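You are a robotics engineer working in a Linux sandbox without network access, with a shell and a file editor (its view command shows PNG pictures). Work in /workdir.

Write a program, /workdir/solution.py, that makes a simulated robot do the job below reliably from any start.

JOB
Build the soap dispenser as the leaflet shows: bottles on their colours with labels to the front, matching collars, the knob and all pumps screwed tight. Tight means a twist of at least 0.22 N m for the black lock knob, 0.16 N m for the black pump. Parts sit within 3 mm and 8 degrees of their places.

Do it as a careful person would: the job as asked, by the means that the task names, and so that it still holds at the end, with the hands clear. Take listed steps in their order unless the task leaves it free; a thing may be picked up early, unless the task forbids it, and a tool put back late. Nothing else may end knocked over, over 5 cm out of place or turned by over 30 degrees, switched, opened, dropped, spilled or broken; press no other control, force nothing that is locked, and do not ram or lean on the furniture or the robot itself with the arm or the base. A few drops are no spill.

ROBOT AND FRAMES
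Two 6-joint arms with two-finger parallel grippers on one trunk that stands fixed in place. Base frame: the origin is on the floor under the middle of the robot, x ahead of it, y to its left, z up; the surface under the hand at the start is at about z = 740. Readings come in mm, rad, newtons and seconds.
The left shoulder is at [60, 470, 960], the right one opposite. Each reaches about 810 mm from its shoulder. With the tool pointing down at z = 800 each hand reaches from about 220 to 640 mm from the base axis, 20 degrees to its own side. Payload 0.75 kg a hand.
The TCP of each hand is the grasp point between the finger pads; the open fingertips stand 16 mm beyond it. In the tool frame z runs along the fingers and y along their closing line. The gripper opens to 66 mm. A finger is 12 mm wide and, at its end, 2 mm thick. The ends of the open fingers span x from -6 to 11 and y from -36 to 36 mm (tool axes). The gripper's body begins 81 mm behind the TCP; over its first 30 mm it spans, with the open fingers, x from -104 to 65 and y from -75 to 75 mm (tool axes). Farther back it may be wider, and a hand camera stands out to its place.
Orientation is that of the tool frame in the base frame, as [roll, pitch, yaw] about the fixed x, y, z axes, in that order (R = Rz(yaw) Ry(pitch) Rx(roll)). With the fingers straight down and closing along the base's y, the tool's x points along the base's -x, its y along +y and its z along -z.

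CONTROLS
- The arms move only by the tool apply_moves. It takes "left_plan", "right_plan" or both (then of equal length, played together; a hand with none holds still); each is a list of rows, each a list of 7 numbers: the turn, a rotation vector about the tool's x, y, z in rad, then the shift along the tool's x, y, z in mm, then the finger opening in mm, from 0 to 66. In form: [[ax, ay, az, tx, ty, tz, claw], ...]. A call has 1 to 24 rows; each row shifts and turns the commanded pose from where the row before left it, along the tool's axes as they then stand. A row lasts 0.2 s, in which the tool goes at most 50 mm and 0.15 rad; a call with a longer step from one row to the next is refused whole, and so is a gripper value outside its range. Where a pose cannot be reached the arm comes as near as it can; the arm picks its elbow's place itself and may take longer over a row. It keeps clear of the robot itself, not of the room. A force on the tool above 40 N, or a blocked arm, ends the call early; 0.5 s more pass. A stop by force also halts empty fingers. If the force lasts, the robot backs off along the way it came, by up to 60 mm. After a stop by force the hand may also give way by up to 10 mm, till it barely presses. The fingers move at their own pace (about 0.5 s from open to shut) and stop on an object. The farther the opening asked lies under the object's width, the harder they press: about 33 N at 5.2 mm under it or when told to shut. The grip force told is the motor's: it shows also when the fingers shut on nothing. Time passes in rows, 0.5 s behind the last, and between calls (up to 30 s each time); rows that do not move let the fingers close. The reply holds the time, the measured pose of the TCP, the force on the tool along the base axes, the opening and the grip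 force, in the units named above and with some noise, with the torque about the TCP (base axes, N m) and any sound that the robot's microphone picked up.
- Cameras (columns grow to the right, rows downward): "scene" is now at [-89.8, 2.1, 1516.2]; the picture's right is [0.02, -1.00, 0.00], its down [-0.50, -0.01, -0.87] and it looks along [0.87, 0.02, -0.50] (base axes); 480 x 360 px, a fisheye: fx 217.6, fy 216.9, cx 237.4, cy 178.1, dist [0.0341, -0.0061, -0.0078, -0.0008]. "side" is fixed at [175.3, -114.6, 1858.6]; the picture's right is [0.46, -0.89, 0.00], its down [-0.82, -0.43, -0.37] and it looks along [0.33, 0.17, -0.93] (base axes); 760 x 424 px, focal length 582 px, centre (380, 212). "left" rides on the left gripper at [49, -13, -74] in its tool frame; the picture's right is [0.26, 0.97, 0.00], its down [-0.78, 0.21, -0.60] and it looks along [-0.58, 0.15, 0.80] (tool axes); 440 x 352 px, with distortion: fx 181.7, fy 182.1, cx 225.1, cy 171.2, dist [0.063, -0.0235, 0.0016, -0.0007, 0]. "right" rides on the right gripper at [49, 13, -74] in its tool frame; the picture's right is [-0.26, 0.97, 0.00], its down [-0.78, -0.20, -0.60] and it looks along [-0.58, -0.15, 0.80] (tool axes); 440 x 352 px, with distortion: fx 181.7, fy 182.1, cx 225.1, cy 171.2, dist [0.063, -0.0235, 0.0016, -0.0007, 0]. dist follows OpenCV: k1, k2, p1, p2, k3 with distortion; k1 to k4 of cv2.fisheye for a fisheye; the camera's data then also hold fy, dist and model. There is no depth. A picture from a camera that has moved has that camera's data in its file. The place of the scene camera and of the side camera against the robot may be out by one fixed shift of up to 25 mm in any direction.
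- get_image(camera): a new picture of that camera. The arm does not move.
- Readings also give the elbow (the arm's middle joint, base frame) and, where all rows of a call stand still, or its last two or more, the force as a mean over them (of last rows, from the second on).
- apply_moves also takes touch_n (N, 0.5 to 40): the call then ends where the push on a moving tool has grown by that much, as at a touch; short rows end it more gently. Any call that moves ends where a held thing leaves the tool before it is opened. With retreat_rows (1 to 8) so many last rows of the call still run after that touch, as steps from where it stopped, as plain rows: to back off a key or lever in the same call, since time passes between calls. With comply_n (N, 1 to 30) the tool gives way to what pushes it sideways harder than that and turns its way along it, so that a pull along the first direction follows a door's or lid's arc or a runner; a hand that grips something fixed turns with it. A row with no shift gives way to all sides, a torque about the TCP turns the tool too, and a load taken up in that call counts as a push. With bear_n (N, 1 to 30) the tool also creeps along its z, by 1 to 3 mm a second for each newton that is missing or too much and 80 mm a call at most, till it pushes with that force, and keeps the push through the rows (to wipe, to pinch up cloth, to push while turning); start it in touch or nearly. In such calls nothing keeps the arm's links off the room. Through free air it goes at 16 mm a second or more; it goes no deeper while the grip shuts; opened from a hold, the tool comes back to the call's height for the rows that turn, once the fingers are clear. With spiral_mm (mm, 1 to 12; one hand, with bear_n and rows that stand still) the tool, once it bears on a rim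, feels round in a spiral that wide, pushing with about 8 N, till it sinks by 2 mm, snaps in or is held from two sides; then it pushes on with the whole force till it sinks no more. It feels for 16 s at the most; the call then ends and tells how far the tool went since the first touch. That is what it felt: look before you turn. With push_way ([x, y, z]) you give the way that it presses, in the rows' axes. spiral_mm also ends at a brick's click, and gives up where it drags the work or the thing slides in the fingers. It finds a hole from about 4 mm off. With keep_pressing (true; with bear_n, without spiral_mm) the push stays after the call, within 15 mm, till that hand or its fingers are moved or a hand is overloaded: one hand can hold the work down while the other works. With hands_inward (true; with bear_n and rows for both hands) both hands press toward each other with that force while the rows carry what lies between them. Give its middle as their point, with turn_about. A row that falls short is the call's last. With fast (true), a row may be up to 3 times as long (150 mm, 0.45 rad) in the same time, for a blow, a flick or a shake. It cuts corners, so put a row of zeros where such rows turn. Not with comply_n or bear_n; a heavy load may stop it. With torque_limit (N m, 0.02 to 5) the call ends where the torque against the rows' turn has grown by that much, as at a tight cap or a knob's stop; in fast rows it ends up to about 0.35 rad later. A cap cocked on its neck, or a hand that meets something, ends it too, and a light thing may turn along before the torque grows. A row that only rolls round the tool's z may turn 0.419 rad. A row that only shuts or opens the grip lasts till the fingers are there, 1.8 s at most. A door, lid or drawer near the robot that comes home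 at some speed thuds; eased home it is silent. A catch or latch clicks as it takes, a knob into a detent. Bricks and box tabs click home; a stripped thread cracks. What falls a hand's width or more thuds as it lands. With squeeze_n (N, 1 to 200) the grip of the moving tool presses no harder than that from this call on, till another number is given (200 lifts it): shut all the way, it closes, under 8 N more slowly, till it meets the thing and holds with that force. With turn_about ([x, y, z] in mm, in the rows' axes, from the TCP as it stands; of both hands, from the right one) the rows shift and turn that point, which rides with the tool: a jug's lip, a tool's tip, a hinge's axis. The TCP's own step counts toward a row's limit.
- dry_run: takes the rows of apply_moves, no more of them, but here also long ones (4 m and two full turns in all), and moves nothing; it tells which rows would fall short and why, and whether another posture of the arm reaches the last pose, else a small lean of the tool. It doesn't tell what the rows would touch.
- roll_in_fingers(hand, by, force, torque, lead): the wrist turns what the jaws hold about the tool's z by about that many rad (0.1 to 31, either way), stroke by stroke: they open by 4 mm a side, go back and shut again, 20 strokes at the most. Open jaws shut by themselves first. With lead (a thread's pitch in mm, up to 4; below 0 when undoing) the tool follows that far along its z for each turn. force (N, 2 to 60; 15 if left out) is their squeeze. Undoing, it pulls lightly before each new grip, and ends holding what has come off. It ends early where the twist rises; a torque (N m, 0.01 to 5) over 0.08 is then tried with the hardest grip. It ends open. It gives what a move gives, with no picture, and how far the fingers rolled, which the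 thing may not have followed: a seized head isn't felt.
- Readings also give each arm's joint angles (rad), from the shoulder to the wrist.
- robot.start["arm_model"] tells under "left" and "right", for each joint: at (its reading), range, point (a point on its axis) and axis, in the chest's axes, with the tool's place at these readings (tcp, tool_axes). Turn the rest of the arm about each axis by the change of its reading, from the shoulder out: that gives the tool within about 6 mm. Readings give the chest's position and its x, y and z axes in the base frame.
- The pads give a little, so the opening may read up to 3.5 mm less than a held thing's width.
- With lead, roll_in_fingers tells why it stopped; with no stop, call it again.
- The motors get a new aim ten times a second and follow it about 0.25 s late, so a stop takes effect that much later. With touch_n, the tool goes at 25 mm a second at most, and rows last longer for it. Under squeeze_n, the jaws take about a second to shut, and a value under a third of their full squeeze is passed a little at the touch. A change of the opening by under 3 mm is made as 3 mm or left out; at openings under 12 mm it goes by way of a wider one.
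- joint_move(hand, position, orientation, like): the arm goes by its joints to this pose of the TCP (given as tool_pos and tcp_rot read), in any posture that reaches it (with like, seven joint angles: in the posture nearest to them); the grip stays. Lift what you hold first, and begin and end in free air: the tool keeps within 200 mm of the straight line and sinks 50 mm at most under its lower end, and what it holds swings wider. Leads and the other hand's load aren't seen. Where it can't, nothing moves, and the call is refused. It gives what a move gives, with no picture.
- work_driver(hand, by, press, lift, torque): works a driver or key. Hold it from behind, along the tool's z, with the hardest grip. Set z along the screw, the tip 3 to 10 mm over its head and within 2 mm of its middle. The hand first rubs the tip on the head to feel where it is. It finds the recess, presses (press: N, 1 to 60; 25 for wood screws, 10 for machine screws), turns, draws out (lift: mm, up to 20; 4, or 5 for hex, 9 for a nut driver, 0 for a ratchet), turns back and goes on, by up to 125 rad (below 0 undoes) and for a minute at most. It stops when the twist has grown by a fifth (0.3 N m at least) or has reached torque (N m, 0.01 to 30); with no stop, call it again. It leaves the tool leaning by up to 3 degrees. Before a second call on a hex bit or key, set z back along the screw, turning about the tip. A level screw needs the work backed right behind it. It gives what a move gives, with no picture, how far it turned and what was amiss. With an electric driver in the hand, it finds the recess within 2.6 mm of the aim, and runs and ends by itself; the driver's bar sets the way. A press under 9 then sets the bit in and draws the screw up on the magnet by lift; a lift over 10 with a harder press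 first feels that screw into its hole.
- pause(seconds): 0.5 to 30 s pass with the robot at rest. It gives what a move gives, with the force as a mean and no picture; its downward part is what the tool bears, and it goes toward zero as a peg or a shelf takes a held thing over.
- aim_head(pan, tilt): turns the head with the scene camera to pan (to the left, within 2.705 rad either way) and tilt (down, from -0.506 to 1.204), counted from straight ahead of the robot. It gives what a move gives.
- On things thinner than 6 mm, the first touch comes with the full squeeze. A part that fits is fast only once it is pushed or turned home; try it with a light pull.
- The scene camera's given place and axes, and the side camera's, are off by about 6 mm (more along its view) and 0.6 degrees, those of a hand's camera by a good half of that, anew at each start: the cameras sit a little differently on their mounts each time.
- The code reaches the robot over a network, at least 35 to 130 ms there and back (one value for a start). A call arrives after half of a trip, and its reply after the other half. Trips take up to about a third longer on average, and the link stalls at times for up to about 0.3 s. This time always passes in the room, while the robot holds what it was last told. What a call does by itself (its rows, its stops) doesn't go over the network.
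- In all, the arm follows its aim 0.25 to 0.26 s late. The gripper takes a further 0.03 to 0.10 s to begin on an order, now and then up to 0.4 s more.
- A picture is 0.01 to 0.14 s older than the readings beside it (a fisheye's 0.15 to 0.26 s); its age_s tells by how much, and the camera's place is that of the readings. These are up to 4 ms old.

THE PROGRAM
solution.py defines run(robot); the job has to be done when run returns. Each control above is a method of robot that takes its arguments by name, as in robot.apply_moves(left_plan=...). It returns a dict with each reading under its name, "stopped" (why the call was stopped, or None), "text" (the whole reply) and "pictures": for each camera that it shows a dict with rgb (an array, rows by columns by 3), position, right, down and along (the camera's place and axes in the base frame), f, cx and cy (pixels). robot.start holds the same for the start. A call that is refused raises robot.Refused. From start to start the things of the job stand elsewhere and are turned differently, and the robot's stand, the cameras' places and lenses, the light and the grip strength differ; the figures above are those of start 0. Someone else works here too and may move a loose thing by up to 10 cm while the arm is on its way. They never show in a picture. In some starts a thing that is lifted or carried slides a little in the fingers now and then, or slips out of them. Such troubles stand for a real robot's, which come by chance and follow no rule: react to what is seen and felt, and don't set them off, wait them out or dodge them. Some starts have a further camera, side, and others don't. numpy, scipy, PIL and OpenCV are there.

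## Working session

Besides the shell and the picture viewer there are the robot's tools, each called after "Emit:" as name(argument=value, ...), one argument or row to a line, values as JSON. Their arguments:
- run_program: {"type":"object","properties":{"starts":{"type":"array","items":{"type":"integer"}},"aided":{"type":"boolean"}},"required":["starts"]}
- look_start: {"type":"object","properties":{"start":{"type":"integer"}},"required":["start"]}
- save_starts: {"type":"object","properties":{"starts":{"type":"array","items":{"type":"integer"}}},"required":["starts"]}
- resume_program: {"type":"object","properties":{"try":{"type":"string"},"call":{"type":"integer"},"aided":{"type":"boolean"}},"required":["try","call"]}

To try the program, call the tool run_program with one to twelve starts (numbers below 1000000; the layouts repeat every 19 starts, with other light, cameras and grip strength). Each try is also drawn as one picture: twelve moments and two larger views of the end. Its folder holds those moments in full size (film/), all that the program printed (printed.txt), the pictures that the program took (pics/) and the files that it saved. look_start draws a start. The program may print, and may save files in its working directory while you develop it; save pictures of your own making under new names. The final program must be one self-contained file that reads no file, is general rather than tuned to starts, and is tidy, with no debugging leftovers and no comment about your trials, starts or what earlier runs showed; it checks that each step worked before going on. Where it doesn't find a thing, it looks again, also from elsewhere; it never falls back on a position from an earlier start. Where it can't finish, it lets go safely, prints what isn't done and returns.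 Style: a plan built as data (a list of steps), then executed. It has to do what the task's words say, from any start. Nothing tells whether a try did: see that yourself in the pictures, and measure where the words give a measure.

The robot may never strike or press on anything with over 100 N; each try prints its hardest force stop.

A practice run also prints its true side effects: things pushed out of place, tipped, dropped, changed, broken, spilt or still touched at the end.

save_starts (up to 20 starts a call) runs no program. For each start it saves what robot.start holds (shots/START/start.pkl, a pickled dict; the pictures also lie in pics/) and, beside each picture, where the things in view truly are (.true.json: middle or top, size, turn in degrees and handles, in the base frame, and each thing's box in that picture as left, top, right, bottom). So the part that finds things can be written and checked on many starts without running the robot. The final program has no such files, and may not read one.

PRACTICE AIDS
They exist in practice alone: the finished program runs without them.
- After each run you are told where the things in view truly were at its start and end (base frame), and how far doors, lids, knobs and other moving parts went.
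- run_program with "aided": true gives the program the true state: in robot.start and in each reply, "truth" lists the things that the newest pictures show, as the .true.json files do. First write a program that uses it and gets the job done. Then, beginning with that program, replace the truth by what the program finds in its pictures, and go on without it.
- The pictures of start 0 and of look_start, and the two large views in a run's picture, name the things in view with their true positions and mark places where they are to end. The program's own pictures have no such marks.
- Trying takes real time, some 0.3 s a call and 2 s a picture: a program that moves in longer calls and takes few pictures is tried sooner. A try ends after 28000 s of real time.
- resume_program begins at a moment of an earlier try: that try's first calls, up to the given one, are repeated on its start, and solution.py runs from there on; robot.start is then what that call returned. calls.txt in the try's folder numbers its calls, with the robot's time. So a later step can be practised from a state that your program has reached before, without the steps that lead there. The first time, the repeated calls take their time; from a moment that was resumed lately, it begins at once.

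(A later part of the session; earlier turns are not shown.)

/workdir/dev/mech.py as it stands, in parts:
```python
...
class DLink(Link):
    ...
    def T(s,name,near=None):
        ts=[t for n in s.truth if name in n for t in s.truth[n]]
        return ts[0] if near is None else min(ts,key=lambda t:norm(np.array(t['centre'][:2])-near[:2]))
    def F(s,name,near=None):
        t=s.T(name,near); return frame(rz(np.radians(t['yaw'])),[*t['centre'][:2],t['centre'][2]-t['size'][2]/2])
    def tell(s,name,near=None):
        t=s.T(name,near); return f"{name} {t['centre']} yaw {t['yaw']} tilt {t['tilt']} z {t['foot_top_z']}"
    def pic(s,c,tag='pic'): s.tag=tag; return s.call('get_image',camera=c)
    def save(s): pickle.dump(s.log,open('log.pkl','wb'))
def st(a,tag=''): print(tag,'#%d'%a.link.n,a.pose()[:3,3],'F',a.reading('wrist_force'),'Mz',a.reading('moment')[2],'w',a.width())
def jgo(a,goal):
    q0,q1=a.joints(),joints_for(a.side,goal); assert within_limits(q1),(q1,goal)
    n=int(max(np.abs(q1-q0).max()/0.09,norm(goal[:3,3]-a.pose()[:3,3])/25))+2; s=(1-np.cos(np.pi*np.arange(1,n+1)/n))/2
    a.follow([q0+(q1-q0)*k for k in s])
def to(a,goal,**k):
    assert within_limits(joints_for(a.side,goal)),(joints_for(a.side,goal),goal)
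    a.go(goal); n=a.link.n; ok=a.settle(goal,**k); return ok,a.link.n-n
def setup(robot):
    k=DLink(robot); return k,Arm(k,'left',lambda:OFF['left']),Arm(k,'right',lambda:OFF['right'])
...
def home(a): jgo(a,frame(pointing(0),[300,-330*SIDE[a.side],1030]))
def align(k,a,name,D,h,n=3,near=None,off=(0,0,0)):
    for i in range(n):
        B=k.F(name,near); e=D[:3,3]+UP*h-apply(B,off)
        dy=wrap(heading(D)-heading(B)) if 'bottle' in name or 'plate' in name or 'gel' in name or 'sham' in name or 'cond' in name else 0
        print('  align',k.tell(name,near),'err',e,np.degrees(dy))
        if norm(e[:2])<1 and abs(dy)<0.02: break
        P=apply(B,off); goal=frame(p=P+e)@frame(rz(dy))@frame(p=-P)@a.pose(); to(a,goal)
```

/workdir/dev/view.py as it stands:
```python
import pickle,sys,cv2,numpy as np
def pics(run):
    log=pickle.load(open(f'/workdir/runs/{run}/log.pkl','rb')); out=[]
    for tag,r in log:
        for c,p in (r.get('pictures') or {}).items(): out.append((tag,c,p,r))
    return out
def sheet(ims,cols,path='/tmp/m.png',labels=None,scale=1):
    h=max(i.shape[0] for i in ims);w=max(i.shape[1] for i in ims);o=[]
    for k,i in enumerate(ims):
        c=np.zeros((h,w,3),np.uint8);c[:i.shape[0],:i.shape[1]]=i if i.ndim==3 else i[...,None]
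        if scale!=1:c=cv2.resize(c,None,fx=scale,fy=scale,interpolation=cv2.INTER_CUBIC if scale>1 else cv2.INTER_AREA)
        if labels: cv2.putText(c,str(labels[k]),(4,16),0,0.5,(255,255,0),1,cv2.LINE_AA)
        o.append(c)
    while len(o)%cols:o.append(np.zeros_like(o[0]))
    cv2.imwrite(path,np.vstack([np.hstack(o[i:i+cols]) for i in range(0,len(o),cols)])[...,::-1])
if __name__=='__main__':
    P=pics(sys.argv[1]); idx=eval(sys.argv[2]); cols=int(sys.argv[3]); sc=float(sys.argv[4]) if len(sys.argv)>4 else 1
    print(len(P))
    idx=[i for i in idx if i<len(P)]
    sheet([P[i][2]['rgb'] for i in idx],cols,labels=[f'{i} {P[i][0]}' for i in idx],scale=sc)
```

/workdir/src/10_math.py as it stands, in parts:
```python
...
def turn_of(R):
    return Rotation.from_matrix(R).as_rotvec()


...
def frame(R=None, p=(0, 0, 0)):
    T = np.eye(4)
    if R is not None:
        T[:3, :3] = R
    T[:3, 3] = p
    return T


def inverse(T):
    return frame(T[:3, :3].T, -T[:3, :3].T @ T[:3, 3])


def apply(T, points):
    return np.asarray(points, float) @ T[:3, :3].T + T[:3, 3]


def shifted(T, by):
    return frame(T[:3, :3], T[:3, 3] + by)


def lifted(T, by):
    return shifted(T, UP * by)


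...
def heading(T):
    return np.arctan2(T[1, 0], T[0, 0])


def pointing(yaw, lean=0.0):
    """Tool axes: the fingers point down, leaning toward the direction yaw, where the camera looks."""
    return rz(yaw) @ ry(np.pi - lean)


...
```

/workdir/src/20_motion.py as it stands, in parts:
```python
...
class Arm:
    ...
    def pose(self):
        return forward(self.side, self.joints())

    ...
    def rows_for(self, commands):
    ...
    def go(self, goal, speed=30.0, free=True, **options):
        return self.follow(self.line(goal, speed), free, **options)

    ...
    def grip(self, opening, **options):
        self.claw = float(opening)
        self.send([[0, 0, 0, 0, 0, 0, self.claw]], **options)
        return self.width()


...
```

View /tmp/m.png

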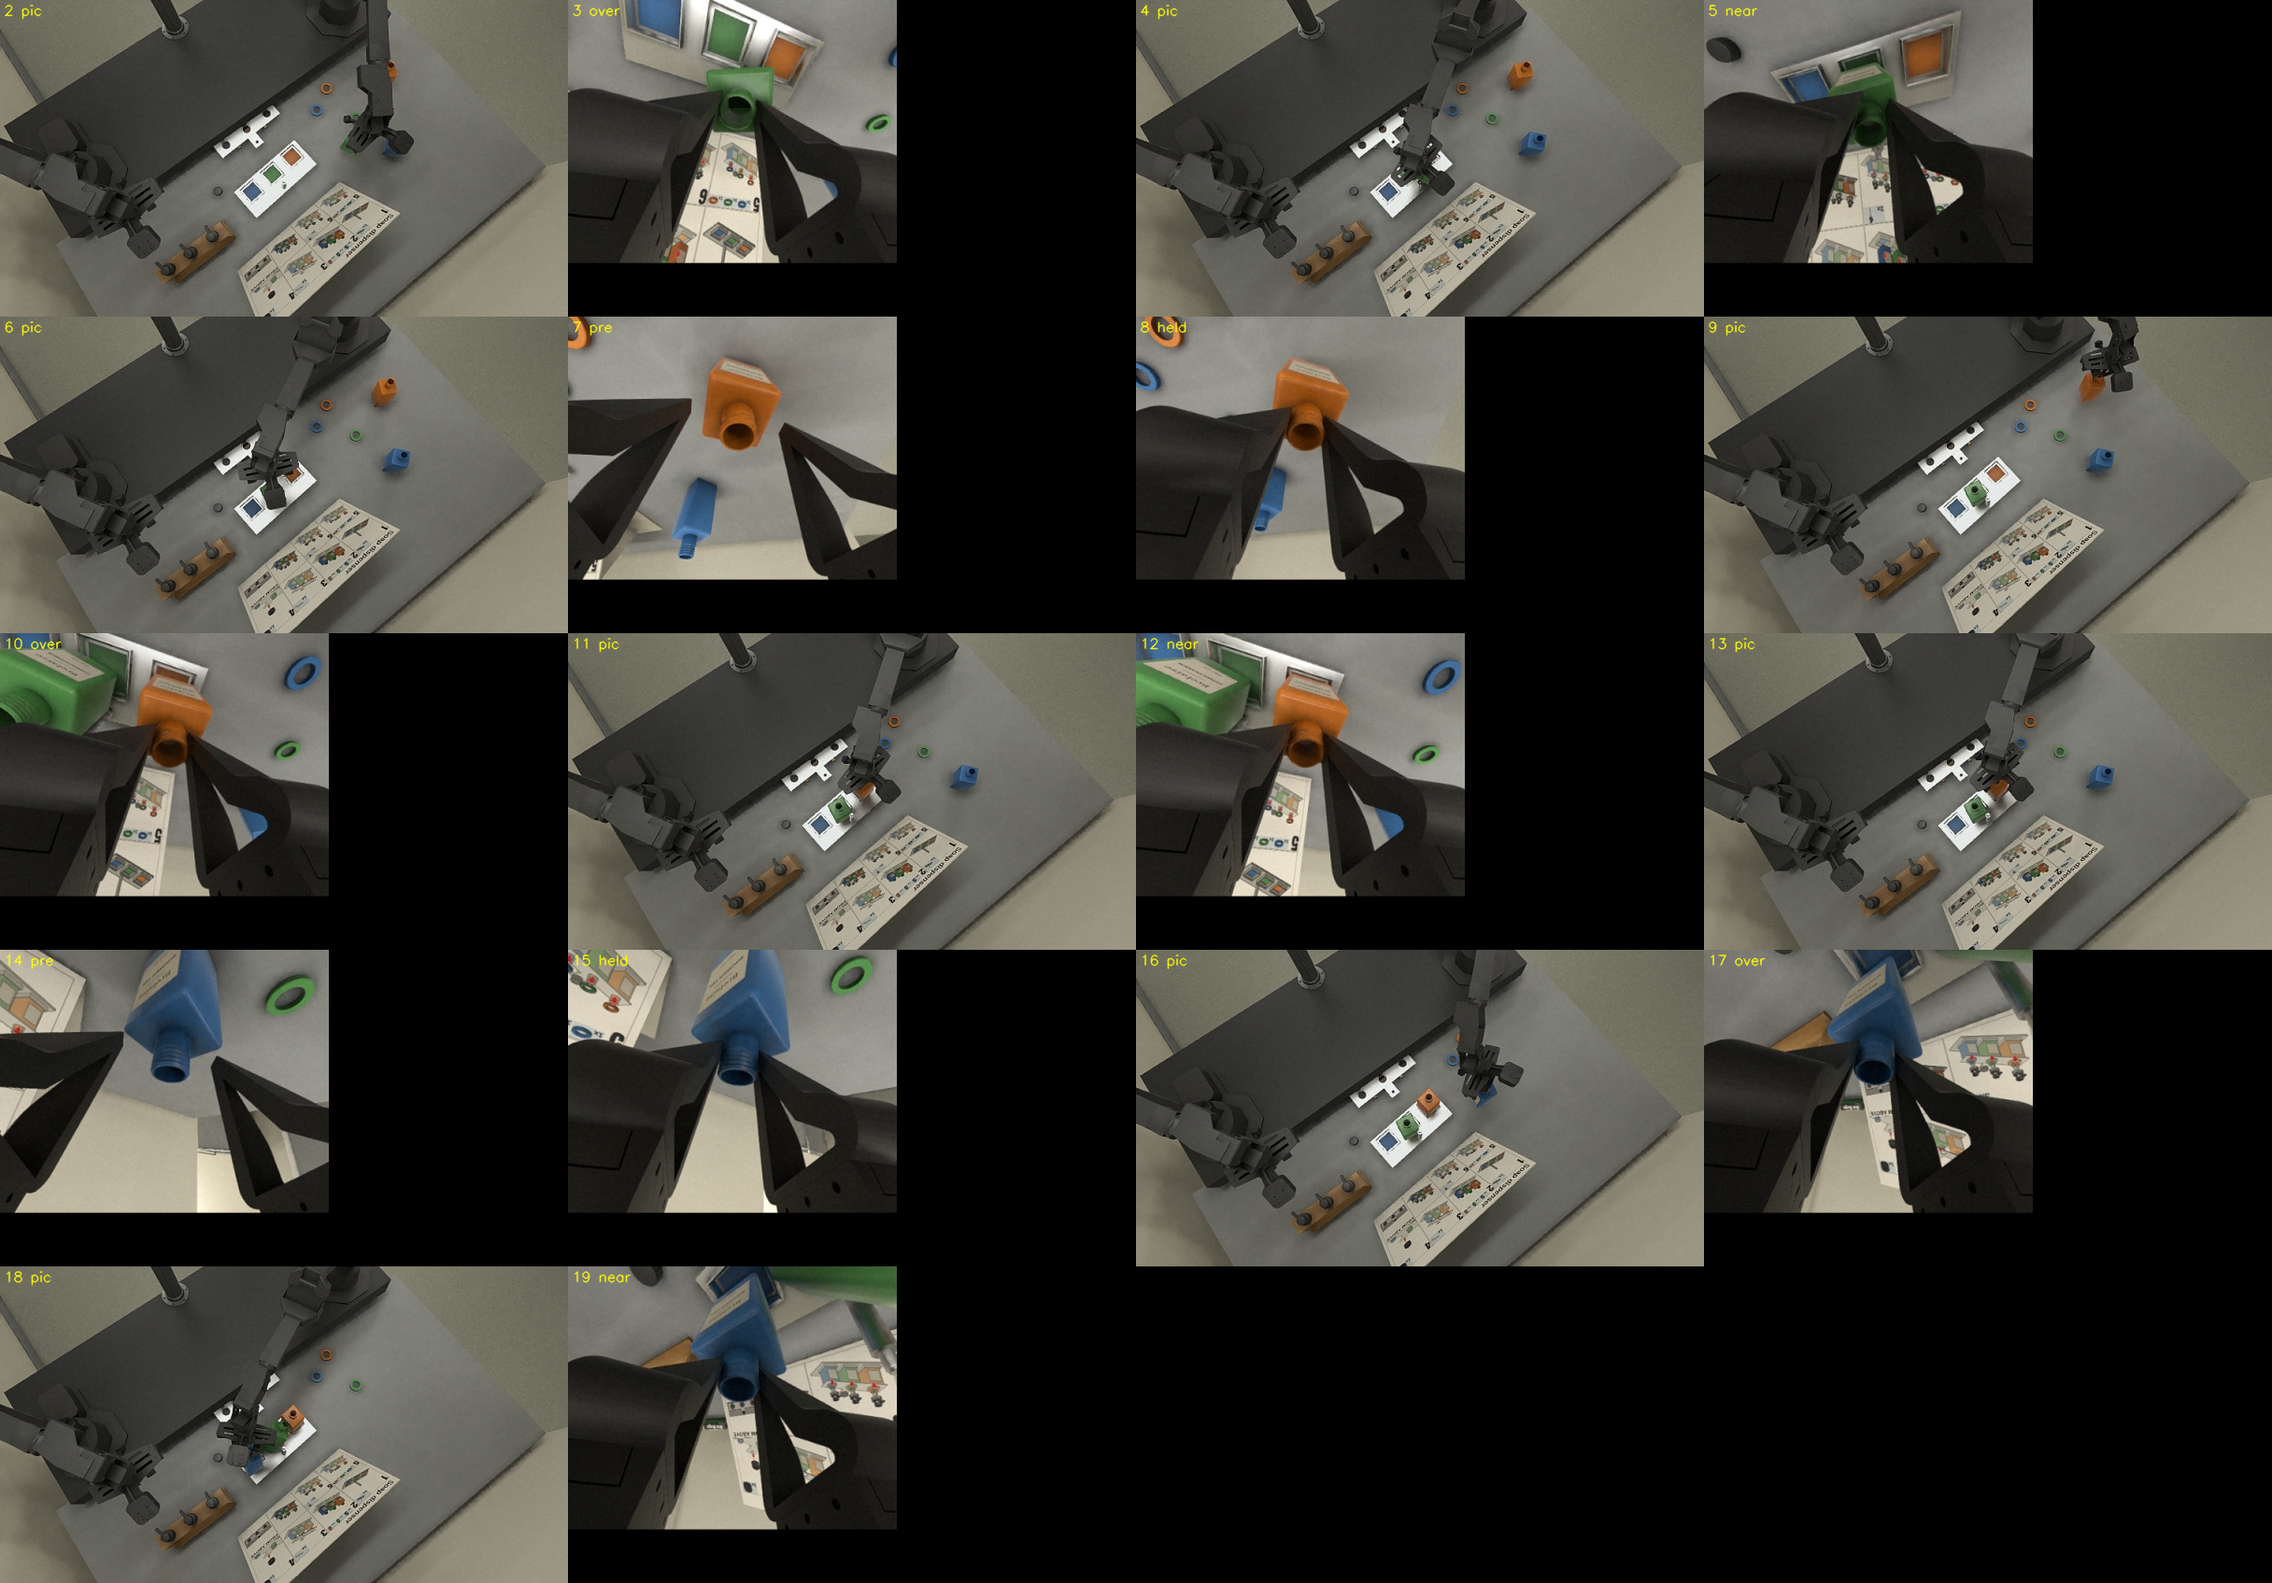

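View /workdir/runs/010_start4/film.png

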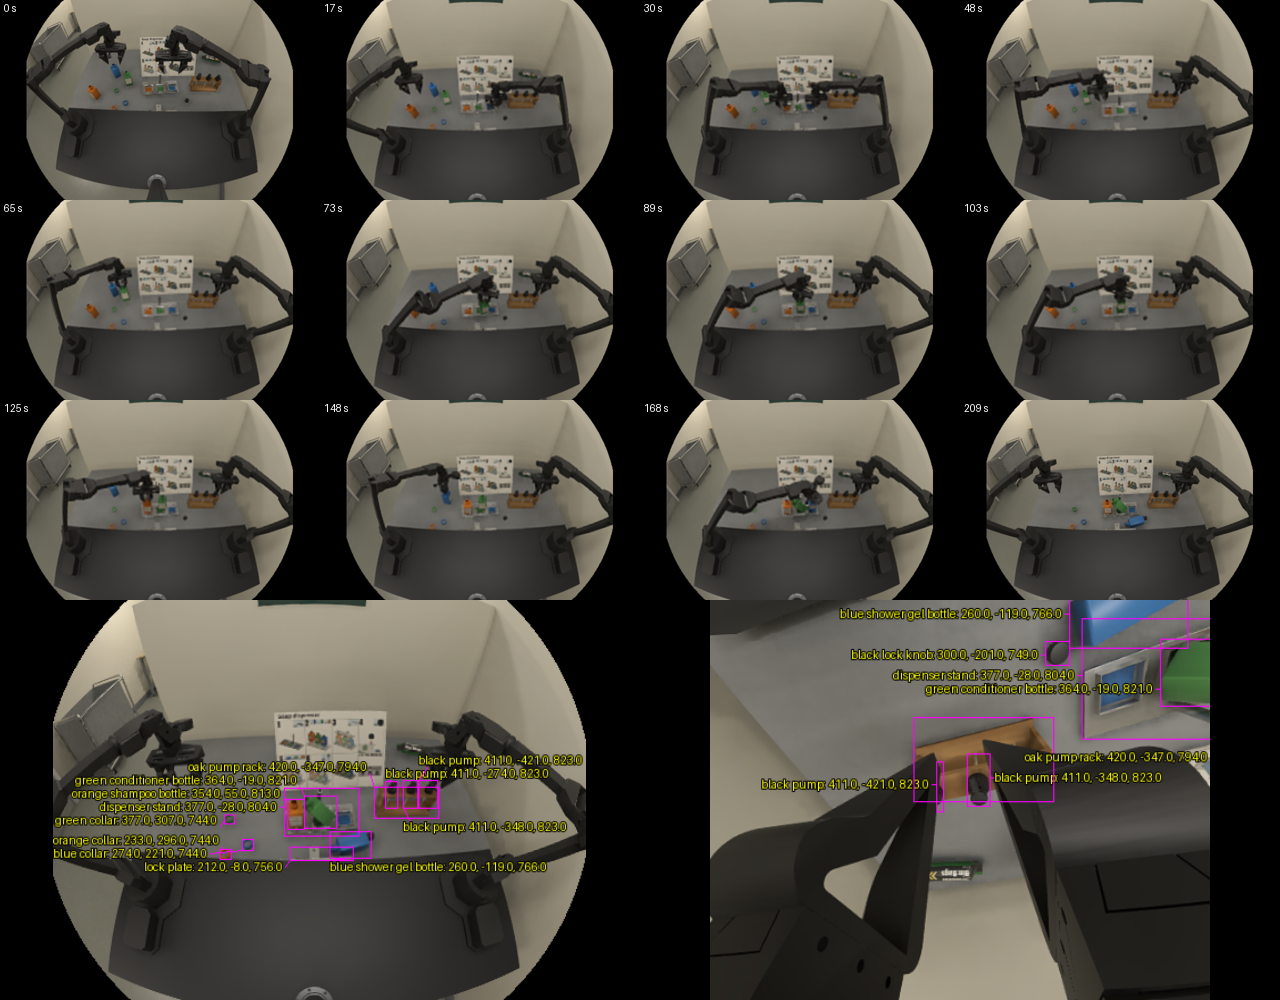

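```bash
cd /workdir; cat >> dev/mech.py <<'E'
def back(a,d=50): p=a.pose(); a.go(shifted(p,-d*p[:3,2]))
def release(a,w=66): a.go(a.pose(),free=False); a.grip(w)
E
cat > dev/m2.py <<'E'
def run(robot):
    k,L,R=setup(robot); L.claw=0
    try:
        k.pic('scene'); k.pic('side')
        S=k.F('stand'); print(k.tell('stand'))
        for name,x,a in(('green cond',0,L),('blue shower',85,R),('orange sham',-85,L)):
            B=k.F(name); D=S@frame(p=[x,-15,10])
            if name[0]=='b':
                g=frame(pointing(1.2),apply(B,[0,0,123])); jgo(L,lifted(g,60)); to(L,g); L.grip(0); L.go(lifted(g,40))
                g2=frame(pointing(1.2-1.2),[380,200,903]); jgo(L,g2); g2=frame(pointing(1.2-2.4),[290,90,903]); jgo(L,g2);g2=frame(pointing(1.2-2.4),[290,-25,903]); jgo(L,g2); to(L,lifted(g2,-34)); L.go(lifted(g2,-44),free=False); release(L); back(L,60); jgo(L,frame(pointing(-0.5),[300,200,980])); home(L); k.pic('side'); B=k.F(name); print(k.tell(name))
            G=inverse(D)@frame(pointing(heading(D)+np.pi/2),apply(D,[0,0,123]))
            if name[0]!='g':
                g=B@G; jgo(a,lifted(g,80)); print(to(a,g)); a.grip(0); a.go(lifted(g,40)); st(a,'lifted'); print(k.tell(name))
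            else: G=inverse(B)@a.pose()
            k.pic('side')
            if name[0]=='g': jgo(a,lifted(D@frame(p=[-120,-70,0])@G,30))
            jgo(a,lifted(D@frame(p=[0,-70,0])@G,30)); a.go(lifted(D@G,28))
            align(k,a,name,D,22)
            k.pic(a.side,'near')
            g=a.pose(); a.go(lifted(g,-27),4,free=False); st(a,'down'); print(k.tell(name))
            release(a); back(a,60); print('END',k.tell(name),k.n)
            if a is R: home(R)
        k.pic('left','done'); home(L); k.pic('side'); print('calls',k.n)
    finally: k.save()
E
cat src/10_math.py src/20_motion.py dev/mech.py dev/m2.py > solution.py
```

```text
(no output)
```

Emit:
resume_program(
  try="009_start4",
  call=63,
  aided=true,
)

```text
start 4: the program ran to its end; ended at 197 s after 108 calls; force stops 0; side effects: none; picture: runs/011_start4/film.png
truly, at the start (base frame, mm): dispenser stand middle [407.0, -18.0, 804.0], turned -85.0 degrees; orange shampoo bottle middle [326.0, 457.0, 803.0], turned -117.0 degrees; green conditioner bottle middle [448.0, 218.0, 803.0], turned -73.0 degrees; blue shower gel bottle middle [528.0, 333.0, 803.0], turned 129.0 degrees; lock plate middle [212.0, -8.0, 756.0], turned -87.0 degrees; orange collar middle [233.0, 296.0, 744.0], turned -79.0 degrees; green collar middle [377.0, 307.0, 744.0], turned -64.0 degrees; blue collar middle [274.0, 221.0, 744.0], turned -116.0 degrees; black lock knob middle [300.0, -201.0, 749.0], turned -97.0 degrees; black pump middle [411.0, -274.0, 823.0], turned -100.0 degrees; black pump middle [411.0, -348.0, 823.0], turned -84.0 degrees; black pump middle [411.0, -421.0, 823.0], turned -76.0 degrees; oak plate rest middle [190.0, -9.0, 747.0], turned -87.0 degrees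; leaflet middle [619.0, -77.0, 873.0], turned -87.0 degrees; oak pump rack middle [420.0, -347.0, 794.0], turned -90.0 degrees
truly, at the end (base frame, mm): dispenser stand middle [377.0, -28.0, 804.0], turned -85.0 degrees; orange shampoo bottle middle [353.0, 55.0, 813.0], turned -85.0 degrees; green conditioner bottle middle [360.0, -29.0, 813.0], turned -85.0 degrees; blue shower gel bottle middle [368.0, -114.0, 813.0], turned -85.0 degrees; lock plate middle [212.0, -8.0, 756.0], turned -87.0 degrees; orange collar middle [233.0, 296.0, 744.0], turned -79.0 degrees; green collar middle [377.0, 307.0, 744.0], turned -64.0 degrees; blue collar middle [274.0, 221.0, 744.0], turned -116.0 degrees; black lock knob middle [300.0, -201.0, 749.0], turned -97.0 degrees; black pump middle [411.0, -274.0, 823.0], turned -100.0 degrees; black pump middle [411.0, -348.0, 823.0], turned -84.0 degrees; black pump middle [411.0, -421.0, 823.0], turned -76.0 degrees; oak pump rack middle [420.0, -347.0, 794.0], turned -90.0 degrees; oak plate rest middle [190.0, -9.0, 747.0], turned -87.0 degrees
stand [377.0, -28.0, 804.0] yaw -85.0 tilt 0 z [740.0, 868.0]
  align green cond [365.0, -27.0, 842.0] yaw -84.0 tilt 1 z [778.0, 906.0] err [-2.9 -2.3 -6.5] -0.9999999999999887
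  align green cond [361.0, -29.0, 841.0] yaw -85.0 tilt 0 z [777.0, 905.0] err [ 1.1 -0.3 -5.5] 0.0
  align green cond [362.0, -29.0, 836.0] yaw -85.0 tilt 1 z [772.0, 900.0] err [ 0.1 -0.3 -0.5] 0.0
down #18 [362.3 -28.8 877.4] F [7.5, -12.5, 4.3] Mz 0.0 w 23.0
green cond [361.0, -29.0, 814.0] yaw -85.0 tilt 1 z [750.0, 877.0]
END green cond [360.0, -29.0, 813.0] yaw -85.0 tilt 0 z [750.0, 877.0] 21
blue shower [291.0, -26.0, 803.0] yaw -8.0 tilt 0 z [740.0, 867.0]
(True, 2)
lifted #53 [289.8 -27.1 900.8] F [1.3, 1.9, -3.9] Mz 0.01 w 23.0
blue shower [290.0, -28.0, 842.0] yaw -8.0 tilt 1 z [778.0, 906.0]
  align blue shower [371.0, -114.0, 845.0] yaw -86.0 tilt 1 z [781.0, 909.0] err [-1.5  0.  -9.5] 0.0
  align blue shower [369.0, -114.0, 836.0] yaw -85.0 tilt 1 z [772.0, 899.0] err [ 0.5  0.  -0.5] 0.0
down #65 [ 368.  -112.1  872.5] F [0.9, 0.4, 12.6] Mz 0.01 w 23.0
blue shower [368.0, -114.0, 814.0] yaw -86.0 tilt 0 z [750.0, 877.0]
END blue shower [368.0, -114.0, 813.0] yaw -85.0 tilt 0 z [750.0, 877.0] 68
(False, 8)
lifted #81 [326.5 457.3 904.4] F [0.1, -0.1, -4.4] Mz 0.03 w 23.0
orange sham [328.0, 457.0, 847.0] yaw -117.0 tilt 1 z [783.0, 911.0]
  align orange sham [356.0, 52.0, 841.0] yaw -85.0 tilt 1 z [777.0, 904.0] err [-1.4  3.4 -5.5] 0.0
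  align orange sham [356.0, 55.0, 834.0] yaw -85.0 tilt 1 z [771.0, 898.0] err [-1.4  0.4  1.5] 0.0
  align orange sham [355.0, 56.0, 835.0] yaw -85.0 tilt 1 z [772.0, 899.0] err [-0.4 -0.6  0.5] 0.0
down #102 [350.2  56.6 873.9] F [-1.2, 0.5, 9.1] Mz -0.04 w 23.0
orange sham [353.0, 55.0, 813.0] yaw -85.0 tilt 0 z [750.0, 877.0]
END orange sham [353.0, 55.0, 813.0] yaw -85.0 tilt 0 z [750.0, 877.0] 105
calls 108
```

```bash
cd /workdir; tail -2 runs/011_start4/calls.txt; cat > dev/m3.py <<'E'
def run(robot):
    k,L,R=setup(robot)
    try:
        k.pic('scene'); k.pic('side')
        S=k.F('stand'); a=R; off=[0,-21.5,0]
        P=k.F('lock plate')@frame(p=off); D=S@frame(p=[0,-15,110])
        G=frame(pointing(np.pi/2),[0,37,10]); g=P@G
        a.grip(50); jgo(a,frame(pointing(0),[260,-200,960])); jgo(a,lifted(g,150)); k.pic('right','pre'); print(to(a,lifted(g,30)),to(a,g)); k.pic('right','pre'); a.grip(0); st(a,'grip'); a.go(lifted(g,30),8); st(a,'lift'); print(k.tell('lock plate')); k.pic('right','held')
        a.go(lifted(g,145)); print(k.tell('lock plate')); jgo(a,lifted(D@G,42)); k.pic('right','over');k.pic('side'); print(k.tell('lock plate'))
        align(k,a,'lock plate',D,34,off=off); k.pic('right','near')
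        g=a.pose(); a.go(lifted(g,-18),3,free=False); st(a,'down'); print(k.tell('lock plate')); k.pic('right','down')
        a.go(lifted(g,-38),3,free=False); st(a,'down'); print(k.tell('lock plate')); k.pic('right','down')
        release(a,50); back(a,40); print(k.tell('lock plate'),k.n); k.pic('right','placed')
        for n in('green cond','blue shower','orange sham'): print(k.tell(n))
        # knob
        K=k.F('knob'); g=frame(pointing(0.9),apply(K,[0,0,21])); jgo(a,lifted(g,150)); a.go(lifted(g,30)); print(to(a,g)); k.pic('right','pre'); a.grip(0); st(a,'grip'); a.go(lifted(g,160)); print(k.tell('knob'))
        D=S@frame(p=[0,40,128]); jgo(a,frame(pointing(0.9),apply(D,[0,0,21+20]))); k.pic('right','over')
        align(k,a,'knob',D,5); k.pic('right','near'); print('calls',k.n)
        g=a.pose(); a.go(lifted(g,-12),2,free=False); st(a,'down'); print(k.tell('knob')); k.pic('right','down');print('calls',k.n)
    finally: k.save()
E
cat src/10_math.py src/20_motion.py dev/mech.py dev/m3.py > solution.py
```

```text
170 196.6 s apply_moves
171 196.6 s get_image
```

Emit:
resume_program(
  try="011_start4",
  call=170,
  aided=true,
)

```text
start 4: the program crashed; ended at 219 s after 24 calls; force stops 0; side effects: none; picture: runs/012_start4/film.png
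truly, at the start (base frame, mm): dispenser stand middle [407.0, -18.0, 804.0], turned -85.0 degrees; orange shampoo bottle middle [326.0, 457.0, 803.0], turned -117.0 degrees; green conditioner bottle middle [448.0, 218.0, 803.0], turned -73.0 degrees; blue shower gel bottle middle [528.0, 333.0, 803.0], turned 129.0 degrees; lock plate middle [212.0, -8.0, 756.0], turned -87.0 degrees; orange collar middle [233.0, 296.0, 744.0], turned -79.0 degrees; green collar middle [377.0, 307.0, 744.0], turned -64.0 degrees; blue collar middle [274.0, 221.0, 744.0], turned -116.0 degrees; black lock knob middle [300.0, -201.0, 749.0], turned -97.0 degrees; black pump middle [411.0, -274.0, 823.0], turned -100.0 degrees; black pump middle [411.0, -348.0, 823.0], turned -84.0 degrees; black pump middle [411.0, -421.0, 823.0], turned -76.0 degrees; oak plate rest middle [190.0, -9.0, 747.0], turned -87.0 degrees; leaflet middle [619.0, -77.0, 873.0], turned -87.0 degrees; oak pump rack middle [420.0, -347.0, 794.0], turned -90.0 degrees
truly, at the end (base frame, mm): dispenser stand middle [377.0, -28.0, 804.0], turned -85.0 degrees; orange shampoo bottle middle [353.0, 55.0, 813.0], turned -85.0 degrees; green conditioner bottle middle [360.0, -29.0, 813.0], turned -85.0 degrees; blue shower gel bottle middle [368.0, -114.0, 813.0], turned -85.0 degrees; lock plate middle [214.0, 17.0, 756.0], turned -87.0 degrees; orange collar middle [233.0, 296.0, 744.0], turned -79.0 degrees; green collar middle [377.0, 307.0, 744.0], turned -64.0 degrees; blue collar middle [274.0, 221.0, 744.0], turned -116.0 degrees; black lock knob middle [300.0, -201.0, 749.0], turned -97.0 degrees; black pump middle [411.0, -274.0, 823.0], turned -100.0 degrees; black pump middle [411.0, -348.0,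 823.0], turned -84.0 degrees; black pump middle [411.0, -421.0, 823.0], turned -76.0 degrees; leaflet middle [619.0, -77.0, 873.0], turned -87.0 degrees; oak plate rest middle [192.0, 14.0, 747.0], turned -87.0 degrees; oak pump rack middle [420.0, -347.0, 794.0], turned -90.0 degrees
   >> right hand out of reach, approached as far as the arm can: row 1 (row 1: the arm would meet the robot's body; short by 4.0 mm and 0.0 rad)
(True, 7) (False, 1)
grip #18 [229.3  -6.4 772.7] F [-1.5, -3.2, 16.0] Mz -0.02 w 0.0
lift #19 [226.7  -9.2 778.5] F [0.1, 0.5, -4.7] Mz 0.04 w 0.0
lock plate [214.0, 17.0, 756.0] yaw -87.0 tilt 0 z [754.0, 758.0]
lock plate [214.0, 17.0, 756.0] yaw -87.0 tilt 0 z [754.0, 758.0]
lock plate [214.0, 17.0, 756.0] yaw -87.0 tilt 0 z [754.0, 758.0]
  align lock plate [214.0, 17.0, 756.0] yaw -87.0 tilt 0 z [754.0, 758.0] err [169.5 -45.2 130. ] 1.9999999999999774
Traceback (most recent call last):
  File "solution.py", line 362, in run
    align(k,a,'lock plate',D,34,off=off); k.pic('right','near')
    ~~~~~^^^^^^^^^^^^^^^^^^^^^^^^^^^^^^^
  File "solution.py", line 350, in align
    P=apply(B,off); goal=frame(p=P+e)@frame(rz(dy))@frame(p=-P)@a.pose(); to(a,goal)
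                                                                          ~~^^^^^^^^
  File "solution.py", line 338, in to
    assert within_limits(joints_for(a.side,goal)),(joints_for(a.side,goal),goal)
           ~~~~~~~~~~~~~^^^^^^^^^^^^^^^^^^^^^^^^^
AssertionError: (array([ 0.7,  1. ,  0.2, -0. ,  2. ,  0.5]), array([[  -1. ,   -0.1,   -0. ,  569.5],
       [  -0.1,    1. ,   -0. ,  -65.5],
       [   0. ,   -0. ,   -1. , 1024.5],
       [   0. ,    0. ,    0. ,    1. ]]))
```

```bash
cd /workdir; python3 dev/view.py 012_start4 "[2,3,4]" 3 1; python3 - <<'E'
import pickle,numpy as np
log=pickle.load(open('/workdir/runs/012_start4/log.pkl','rb'))
for i,(t,r) in enumerate(log):
    if 'right_tool_pos' in r: print(i+1,r['right_tool_pos'],r['right_wrist_force'],r['right_grip_width'],len(r['_args'].get('right_plan',[])),[(x['centre']) for x in r.get('truth',[]) if 'lock plate' in x['name']], r['text'][-150:] if 'reach' in r['text'] else '')
E
```

```text
7
3 [291.5, -333.8, 1031.6] [-1.3, 0.3, -0.8] 49.9 1 [[212.0, -8.0, 756.0]] 
4 [262.2, -205.1, 957.4] [-2.9, -4.4, -1.9] 49.9 8 [[212.0, -8.0, 756.0]] 
5 [227.9, -11.1, 911.0] [-2.9, -8.0, -1.8] 49.9 10 [[212.0, -8.0, 756.0]] 
7 [233.1, -11.5, 793.6] [1.0, 2.3, 2.6] 49.9 7 [[212.0, -8.0, 756.0]] 
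8 [229.5, -12.1, 790.3] [3.4, 8.1, -2.1] 49.9 1 [[212.0, -8.0, 756.0]] 
9 [229.9, -11.2, 792.4] [0.3, 1.2, -4.2] 49.9 1 [[212.0, -8.0, 756.0]] 
10 [230.1, -14.4, 792.1] [3.4, 9.6, -3.3] 49.9 1 [[212.0, -8.0, 756.0]] 
11 [228.9, -10.7, 793.0] [0.5, 0.9, -3.5] 49.9 1 [[212.0, -8.0, 756.0]] 
12 [228.9, -10.7, 793.4] [-1.6, -2.2, 1.0] 49.9 1 [[212.0, -8.0, 756.0]] 
13 [231.6, -11.7, 793.2] [-0.4, -2.4, 1.8] 49.9 1 [[212.0, -8.0, 756.0]] 
14 [230.7, -12.2, 792.5] [-2.4, -7.7, 2.0] 49.9 1 [[212.0, -8.0, 756.0]] 
15 [230.3, -11.3, 771.6] [-0.5, -3.5, 16.8] 51.1 3 [[213.0, -6.0, 756.0]] 
16 [230.6, -10.8, 771.6] [-0.5, 0.5, 17.6] 50.7 2 [[213.0, -5.0, 756.0]] .524]
chest position: [-0.2, 0.0, 960.0]
chest axes: [[1.0, 0.0, 0.0002], [0.0, 1.0, 0.0001], [-0.0002, -0.0001, 1.0]]
head pan, tilt: [-0.002, 0.901]
18 [232.7, -11.1, 771.5] [-1.5, -3.2, 16.0] 0.0 1 [[214.0, 17.0, 756.0]] 
19 [230.0, -13.7, 777.4] [0.1, 0.5, -4.7] 0.0 5 [[214.0, 17.0, 756.0]] 
21 [226.8, -13.6, 910.1] [0.3, 0.5, -3.9] 0.0 7 [[214.0, 17.0, 756.0]] 
22 [400.6, -33.2, 893.3] [-7.6, -9.7, -1.1] 0.0 9 [[214.0, 17.0, 756.0]] 
```

View /tmp/m.png

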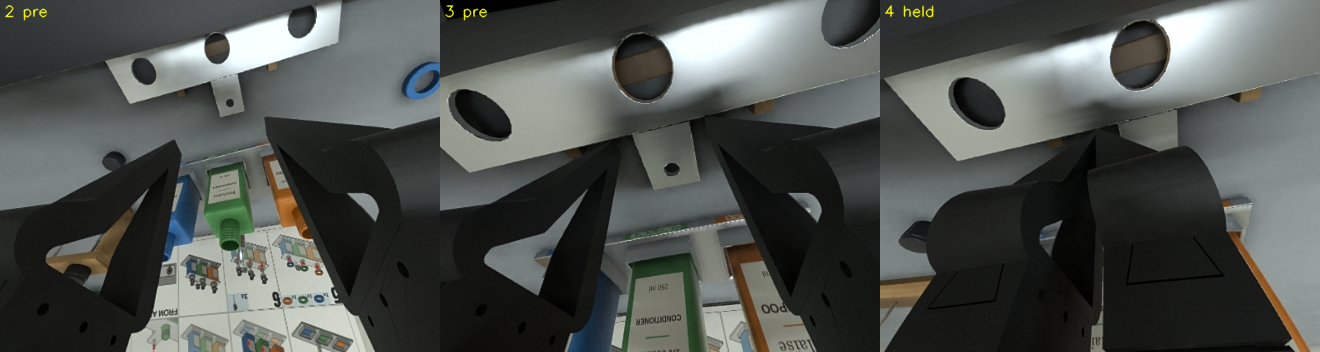

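```bash
cd /workdir; python3 - <<'E'
s=open('dev/m3.py').read()
s=s.replace("[0,37,10]","[0,45,12]")
s=s.replace("        S=k.F('stand'); a=R;","""        def probe(g,d,n=24):
            rows=R.rows_for([lifted(g,0)]); 
            st0=inverse(R.command)@g; rows=[[*turn_of(st0[:3,:3]).tolist(),*st0[:3,3].tolist(),0]]+[[0,0,0,*(g[:3,:3].T@d).tolist(),0]]*(n-1)
            t=robot.dry_run(right_plan=rows)['text']; m=re.search(r'row (\\d+)',t)
            print(g[:3,3],d,'->',g[:3,3]+np.array(d)*(int(m.group(1))-1) if m else None,t[:170] if m else '')
        probe(frame(pointing(0),[120,-50,900]),[0,0,-5.])
        probe(frame(pointing(0),[160,-50,900]),[0,0,-5.])
        probe(frame(pointing(np.pi/2),[290,-50,765]),[-5.,0,0])
        probe(frame(pointing(0),[290,-50,765]),[-5.,0,0])
        probe(frame(pointing(0),[290,-50,780]),[-5.,0,0])
        probe(frame(pointing(0,-0.2),[290,-50,765]),[-5.,0,0])
        probe(frame(pointing(0,0.3),[350,-50,765]),[-5.,0,0])
        probe(frame(pointing(0,0.6),[390,-50,765]),[-5.,0,0])
        probe(frame(pointing(np.pi-0.5),[290,-50,765]),[-5.,0,0])
        probe(frame(pointing(0),[290,-300,765]),[-5.,0,0])
        probe(frame(pointing(0),[340,-470,765]),[-5.,0,0])
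        S=k.F('stand'); a=R;""")
open('dev/m3.py','w').write(s)
E
cat src/10_math.py src/20_motion.py dev/mech.py dev/m3.py > solution.py
```

```text
(no output)
```

Emit:
resume_program(
  try="011_start4",
  call=170,
  aided=true,
)

```text
start 4: the program crashed; ended at 259 s after 70 calls; force stops 1, the hardest at 43 N; side effects: none; picture: runs/013_start4/film.png
truly, at the start (base frame, mm): dispenser stand middle [407.0, -18.0, 804.0], turned -85.0 degrees; orange shampoo bottle middle [326.0, 457.0, 803.0], turned -117.0 degrees; green conditioner bottle middle [448.0, 218.0, 803.0], turned -73.0 degrees; blue shower gel bottle middle [528.0, 333.0, 803.0], turned 129.0 degrees; lock plate middle [212.0, -8.0, 756.0], turned -87.0 degrees; orange collar middle [233.0, 296.0, 744.0], turned -79.0 degrees; green collar middle [377.0, 307.0, 744.0], turned -64.0 degrees; blue collar middle [274.0, 221.0, 744.0], turned -116.0 degrees; black lock knob middle [300.0, -201.0, 749.0], turned -97.0 degrees; black pump middle [411.0, -274.0, 823.0], turned -100.0 degrees; black pump middle [411.0, -348.0, 823.0], turned -84.0 degrees; black pump middle [411.0, -421.0, 823.0], turned -76.0 degrees; oak plate rest middle [190.0, -9.0, 747.0], turned -87.0 degrees; leaflet middle [619.0, -77.0, 873.0], turned -87.0 degrees; oak pump rack middle [420.0, -347.0, 794.0], turned -90.0 degrees
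truly, at the end (base frame, mm): dispenser stand middle [377.0, -28.0, 804.0], turned -85.0 degrees; orange shampoo bottle middle [353.0, 54.0, 813.0], turned -85.0 degrees; green conditioner bottle middle [361.0, -30.0, 813.0], turned -85.0 degrees; blue shower gel bottle middle [368.0, -115.0, 813.0], turned -85.0 degrees; lock plate middle [386.0, -27.0, 874.0], turned -85.0 degrees; orange collar middle [233.0, 296.0, 744.0], turned -79.0 degrees; green collar middle [377.0, 307.0, 744.0], turned -64.0 degrees; blue collar middle [274.0, 221.0, 744.0], turned -116.0 degrees; black lock knob middle [300.0, -201.0, 749.0], turned -97.0 degrees; black pump middle [411.0, -274.0, 823.0], turned -100.0 degrees; black pump middle [411.0, -348.0, 823.0], turned -84.0 degrees; black pump middle [411.0, -421.0, 823.0], turned -76.0 degrees; leaflet middle [619.0, -77.0, 873.0], turned -87.0 degrees; oak plate rest middle [190.0, -7.0, 747.0], turned -87.0 degrees; oak pump rack middle [420.0, -347.0, 794.0], turned -90.0 degrees
ock plate [384.0, -22.0, 889.0] yaw -86.0 tilt 39 z [857.0, 922.0]
  align lock plate [384.0, -22.0, 889.0] yaw -86.0 tilt 39 z [857.0, 922.0] err [-0.5 -5.8 -3. ] 0.9999999999999887
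  align lock plate [381.0, -29.0, 899.0] yaw -84.0 tilt 13 z [884.0, 914.0] err [  2.4   1.9 -13. ] -0.9999999999999887
  align lock plate [384.0, -28.0, 886.0] yaw -85.0 tilt 11 z [875.0, 898.0] err [-0.5  0.6  0. ] 0.0
down #43 [406.5 -22.5 884.6] F [2.7, 2.0, 4.2] Mz 0.02 w 31.6
lock plate [384.0, -26.0, 877.0] yaw -85.0 tilt 5 z [869.0, 884.0]
down #45 [408.3 -22.4 876.9] F [-1.3, -3.4, 16.5] Mz -0.02 w 31.6
lock plate [384.0, -26.0, 874.0] yaw -85.0 tilt 8 z [865.0, 883.0]
lock plate [384.0, -27.0, 874.0] yaw -85.0 tilt 8 z [865.0, 883.0] 49
green cond [361.0, -29.0, 813.0] yaw -86.0 tilt 0 z [750.0, 877.0]
blue shower [366.0, -114.0, 814.0] yaw -85.0 tilt 0 z [750.0, 877.0]
orange sham [352.0, 55.0, 814.0] yaw -85.0 tilt 0 z [750.0, 877.0]
   >> stops so far: 1, the hardest at 43 N | stopped in row 4 (right hand): the force on the tool passed its limit at 43 N (the readings are from after the stop); the commanded pose is now the measured one
(False, 1)
   >> stops so far: 1, the hardest at 43 N
grip #56 [ 309.6 -186.   781.5] F [-2.8, -2.5, 2.7] Mz -0.03 w 0.0
   >> stops so far: 1, the hardest at 43 N
knob [300.0, -201.0, 749.0] yaw -97.0 tilt 0 z [740.0, 758.0]
   >> stops so far: 1, the hardest at 43 N
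  align knob [300.0, -201.0, 749.0] yaw -97.0 tilt 0 z [740.0, 758.0] err [116.8 176.5 133. ] 0.0
Traceback (most recent call last):
  File "solution.py", line 386, in run
    align(k,a,'knob',D,5); k.pic('right','near'); print('calls',k.n)
    ~~~~~^^^^^^^^^^^^^^^^
  File "solution.py", line 350, in align
    P=apply(B,off); goal=frame(p=P+e)@frame(rz(dy))@frame(p=-P)@a.pose(); to(a,goal)
                                                                          ~~^^^^^^^^
  File "solution.py", line 338, in to
    assert within_limits(joints_for(a.side,goal)),(joints_for(a.side,goal),goal)
           ~~~~~~~~~~~~~^^^^^^^^^^^^^^^^^^^^^^^^^
AssertionError: (array([0.9, 1. , 0.2, 0. , 1.9, 0. ]), array([[  -0.6,   -0.8,   -0. ,  531.7],
       [  -0.8,    0.6,   -0. ,  150.1],
       [   0. ,    0. ,   -1. , 1026.4],
       [   0. ,    0. ,    0. ,    1. ]]))
```

```bash
cd /workdir; head -32 runs/013_start4/printed.txt | cut -c1-220; python3 dev/view.py 013_start4 "[3,4,5,7,9,10]" 3 1
```

```text
[120. -50. 900.] [0, 0, -5.0] -> [120. -50. 845.] right hand would fall short: row 12, 13, 14, 15, 16, 17, 18, 19, 20, 21, 22, 23, 24 (row 12: the arm would meet the robot's body; short by 3.0 mm and 0.0 rad; no clear po
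[160. -50. 900.] [0, 0, -5.0] -> [160. -50. 840.] right hand would fall short: row 13, 14, 15, 16, 17, 18, 19, 20, 21, 22, 23, 24 (row 13: the arm would meet the robot's body; short by 8.0 mm and 0.0 rad; no clear postur
[290. -50. 765.] [-5.0, 0, 0] -> [230. -50. 765.] right hand would fall short: row 13, 14, 15, 16, 17, 18, 19, 20, 21, 22, 23, 24 (row 13: the arm would meet the robot's body; short by 5.0 mm and 0.0 rad; no clear postur
[290. -50. 765.] [-5.0, 0, 0] -> [195. -50. 765.] right hand would fall short: row 20, 21, 22, 23, 24 (row 20: the arm would meet the robot's body; short by 7.0 mm and 0.0 rad; no clear posture reaches the last pose from
[290. -50. 780.] [-5.0, 0, 0] -> [195. -50. 780.] right hand would fall short: row 20, 21, 22, 23, 24 (row 20: the arm would meet the robot's body; short by 7.0 mm and 0.0 rad; no clear posture reaches the last pose from
[290. -50. 765.] [-5.0, 0, 0] -> [185. -50. 765.] right hand would fall short: row 22, 23, 24 (row 22: the arm would meet the robot's body; short by 7.0 mm and 0.0 rad; no clear posture reaches the last pose from here)
[350. -50. 765.] [-5.0, 0, 0] -> [255. -50. 765.] right hand would fall short: row 20, 21, 22, 23, 24 (row 20: the arm would meet the robot's body; short by 7.0 mm and 0.0 rad; no clear posture reaches the last pose from
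[390. -50. 765.] [-5.0, 0, 0] -> None 
[290. -50. 765.] [-5.0, 0, 0] -> [220. -50. 765.] right hand would fall short: row 15, 16, 17, 18, 19, 20, 21, 22, 23, 24 (row 15: the arm would meet the robot's body; short by 6.0 mm and 0.0 rad; no clear posture reache
[ 290. -300.  765.] [-5.0, 0, 0] -> [ 195. -300.  765.] right hand would fall short: row 20, 21, 22, 23, 24 (row 20: the arm would meet the robot's body; short by 7.0 mm and 0.0 rad; no clear posture reaches the last pos
[ 340. -470.  765.] [-5.0, 0, 0] -> [ 225. -470.  765.] right hand would fall short: row 24 (row 24: the arm would meet the robot's body; short by 5.0 mm and 0.0 rad; no clear posture reaches the last pose from here; it 
(False, 8) (True, 6)
grip #24 [234.9  -5.9 765.5] F [-1.3, -5.2, 2.3] Mz -0.04 w 31.6
lift #25 [234.   -7.5 792.9] F [0.9, 4.2, -7.1] Mz 0.01 w 31.6
lock plate [211.0, -9.0, 779.0] yaw -87.0 tilt 12 z [766.0, 792.0]
lock plate [218.0, -9.0, 888.0] yaw -88.0 tilt 39 z [854.0, 922.0]
lock plate [384.0, -22.0, 889.0] yaw -86.0 tilt 39 z [857.0, 922.0]
  align lock plate [384.0, -22.0, 889.0] yaw -86.0 tilt 39 z [857.0, 922.0] err [-0.5 -5.8 -3. ] 0.9999999999999887
  align lock plate [381.0, -29.0, 899.0] yaw -84.0 tilt 13 z [884.0, 914.0] err [  2.4   1.9 -13. ] -0.9999999999999887
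  align lock plate [384.0, -28.0, 886.0] yaw -85.0 tilt 11 z [875.0, 898.0] err [-0.5  0.6  0. ] 0.0
down #43 [406.5 -22.5 884.6] F [2.7, 2.0, 4.2] Mz 0.02 w 31.6
lock plate [384.0, -26.0, 877.0] yaw -85.0 tilt 5 z [869.0, 884.0]
down #45 [408.3 -22.4 876.9] F [-1.3, -3.4, 16.5] Mz -0.02 w 31.6
lock plate [384.0, -26.0, 874.0] yaw -85.0 tilt 8 z [865.0, 883.0]
lock plate [384.0, -27.0, 874.0] yaw -85.0 tilt 8 z [865.0, 883.0] 49
green cond [361.0, -29.0, 813.0] yaw -86.0 tilt 0 z [750.0, 877.0]
blue shower [366.0, -114.0, 814.0] yaw -85.0 tilt 0 z [750.0, 877.0]
orange sham [352.0, 55.0, 814.0] yaw -85.0 tilt 0 z [750.0, 877.0]
   >> stops so far: 1, the hardest at 43 N | stopped in row 4 (right hand): the force on the tool passed its limit at 43 N (the readings are from after the stop); the commanded pose is now the measured one
(False, 1)
   >> stops so far: 1, the hardest at 43 N
grip #56 [ 309.6 -186.   781.5] F [-2.8, -2.5, 2.7] Mz -0.03 w 0.0
13
```

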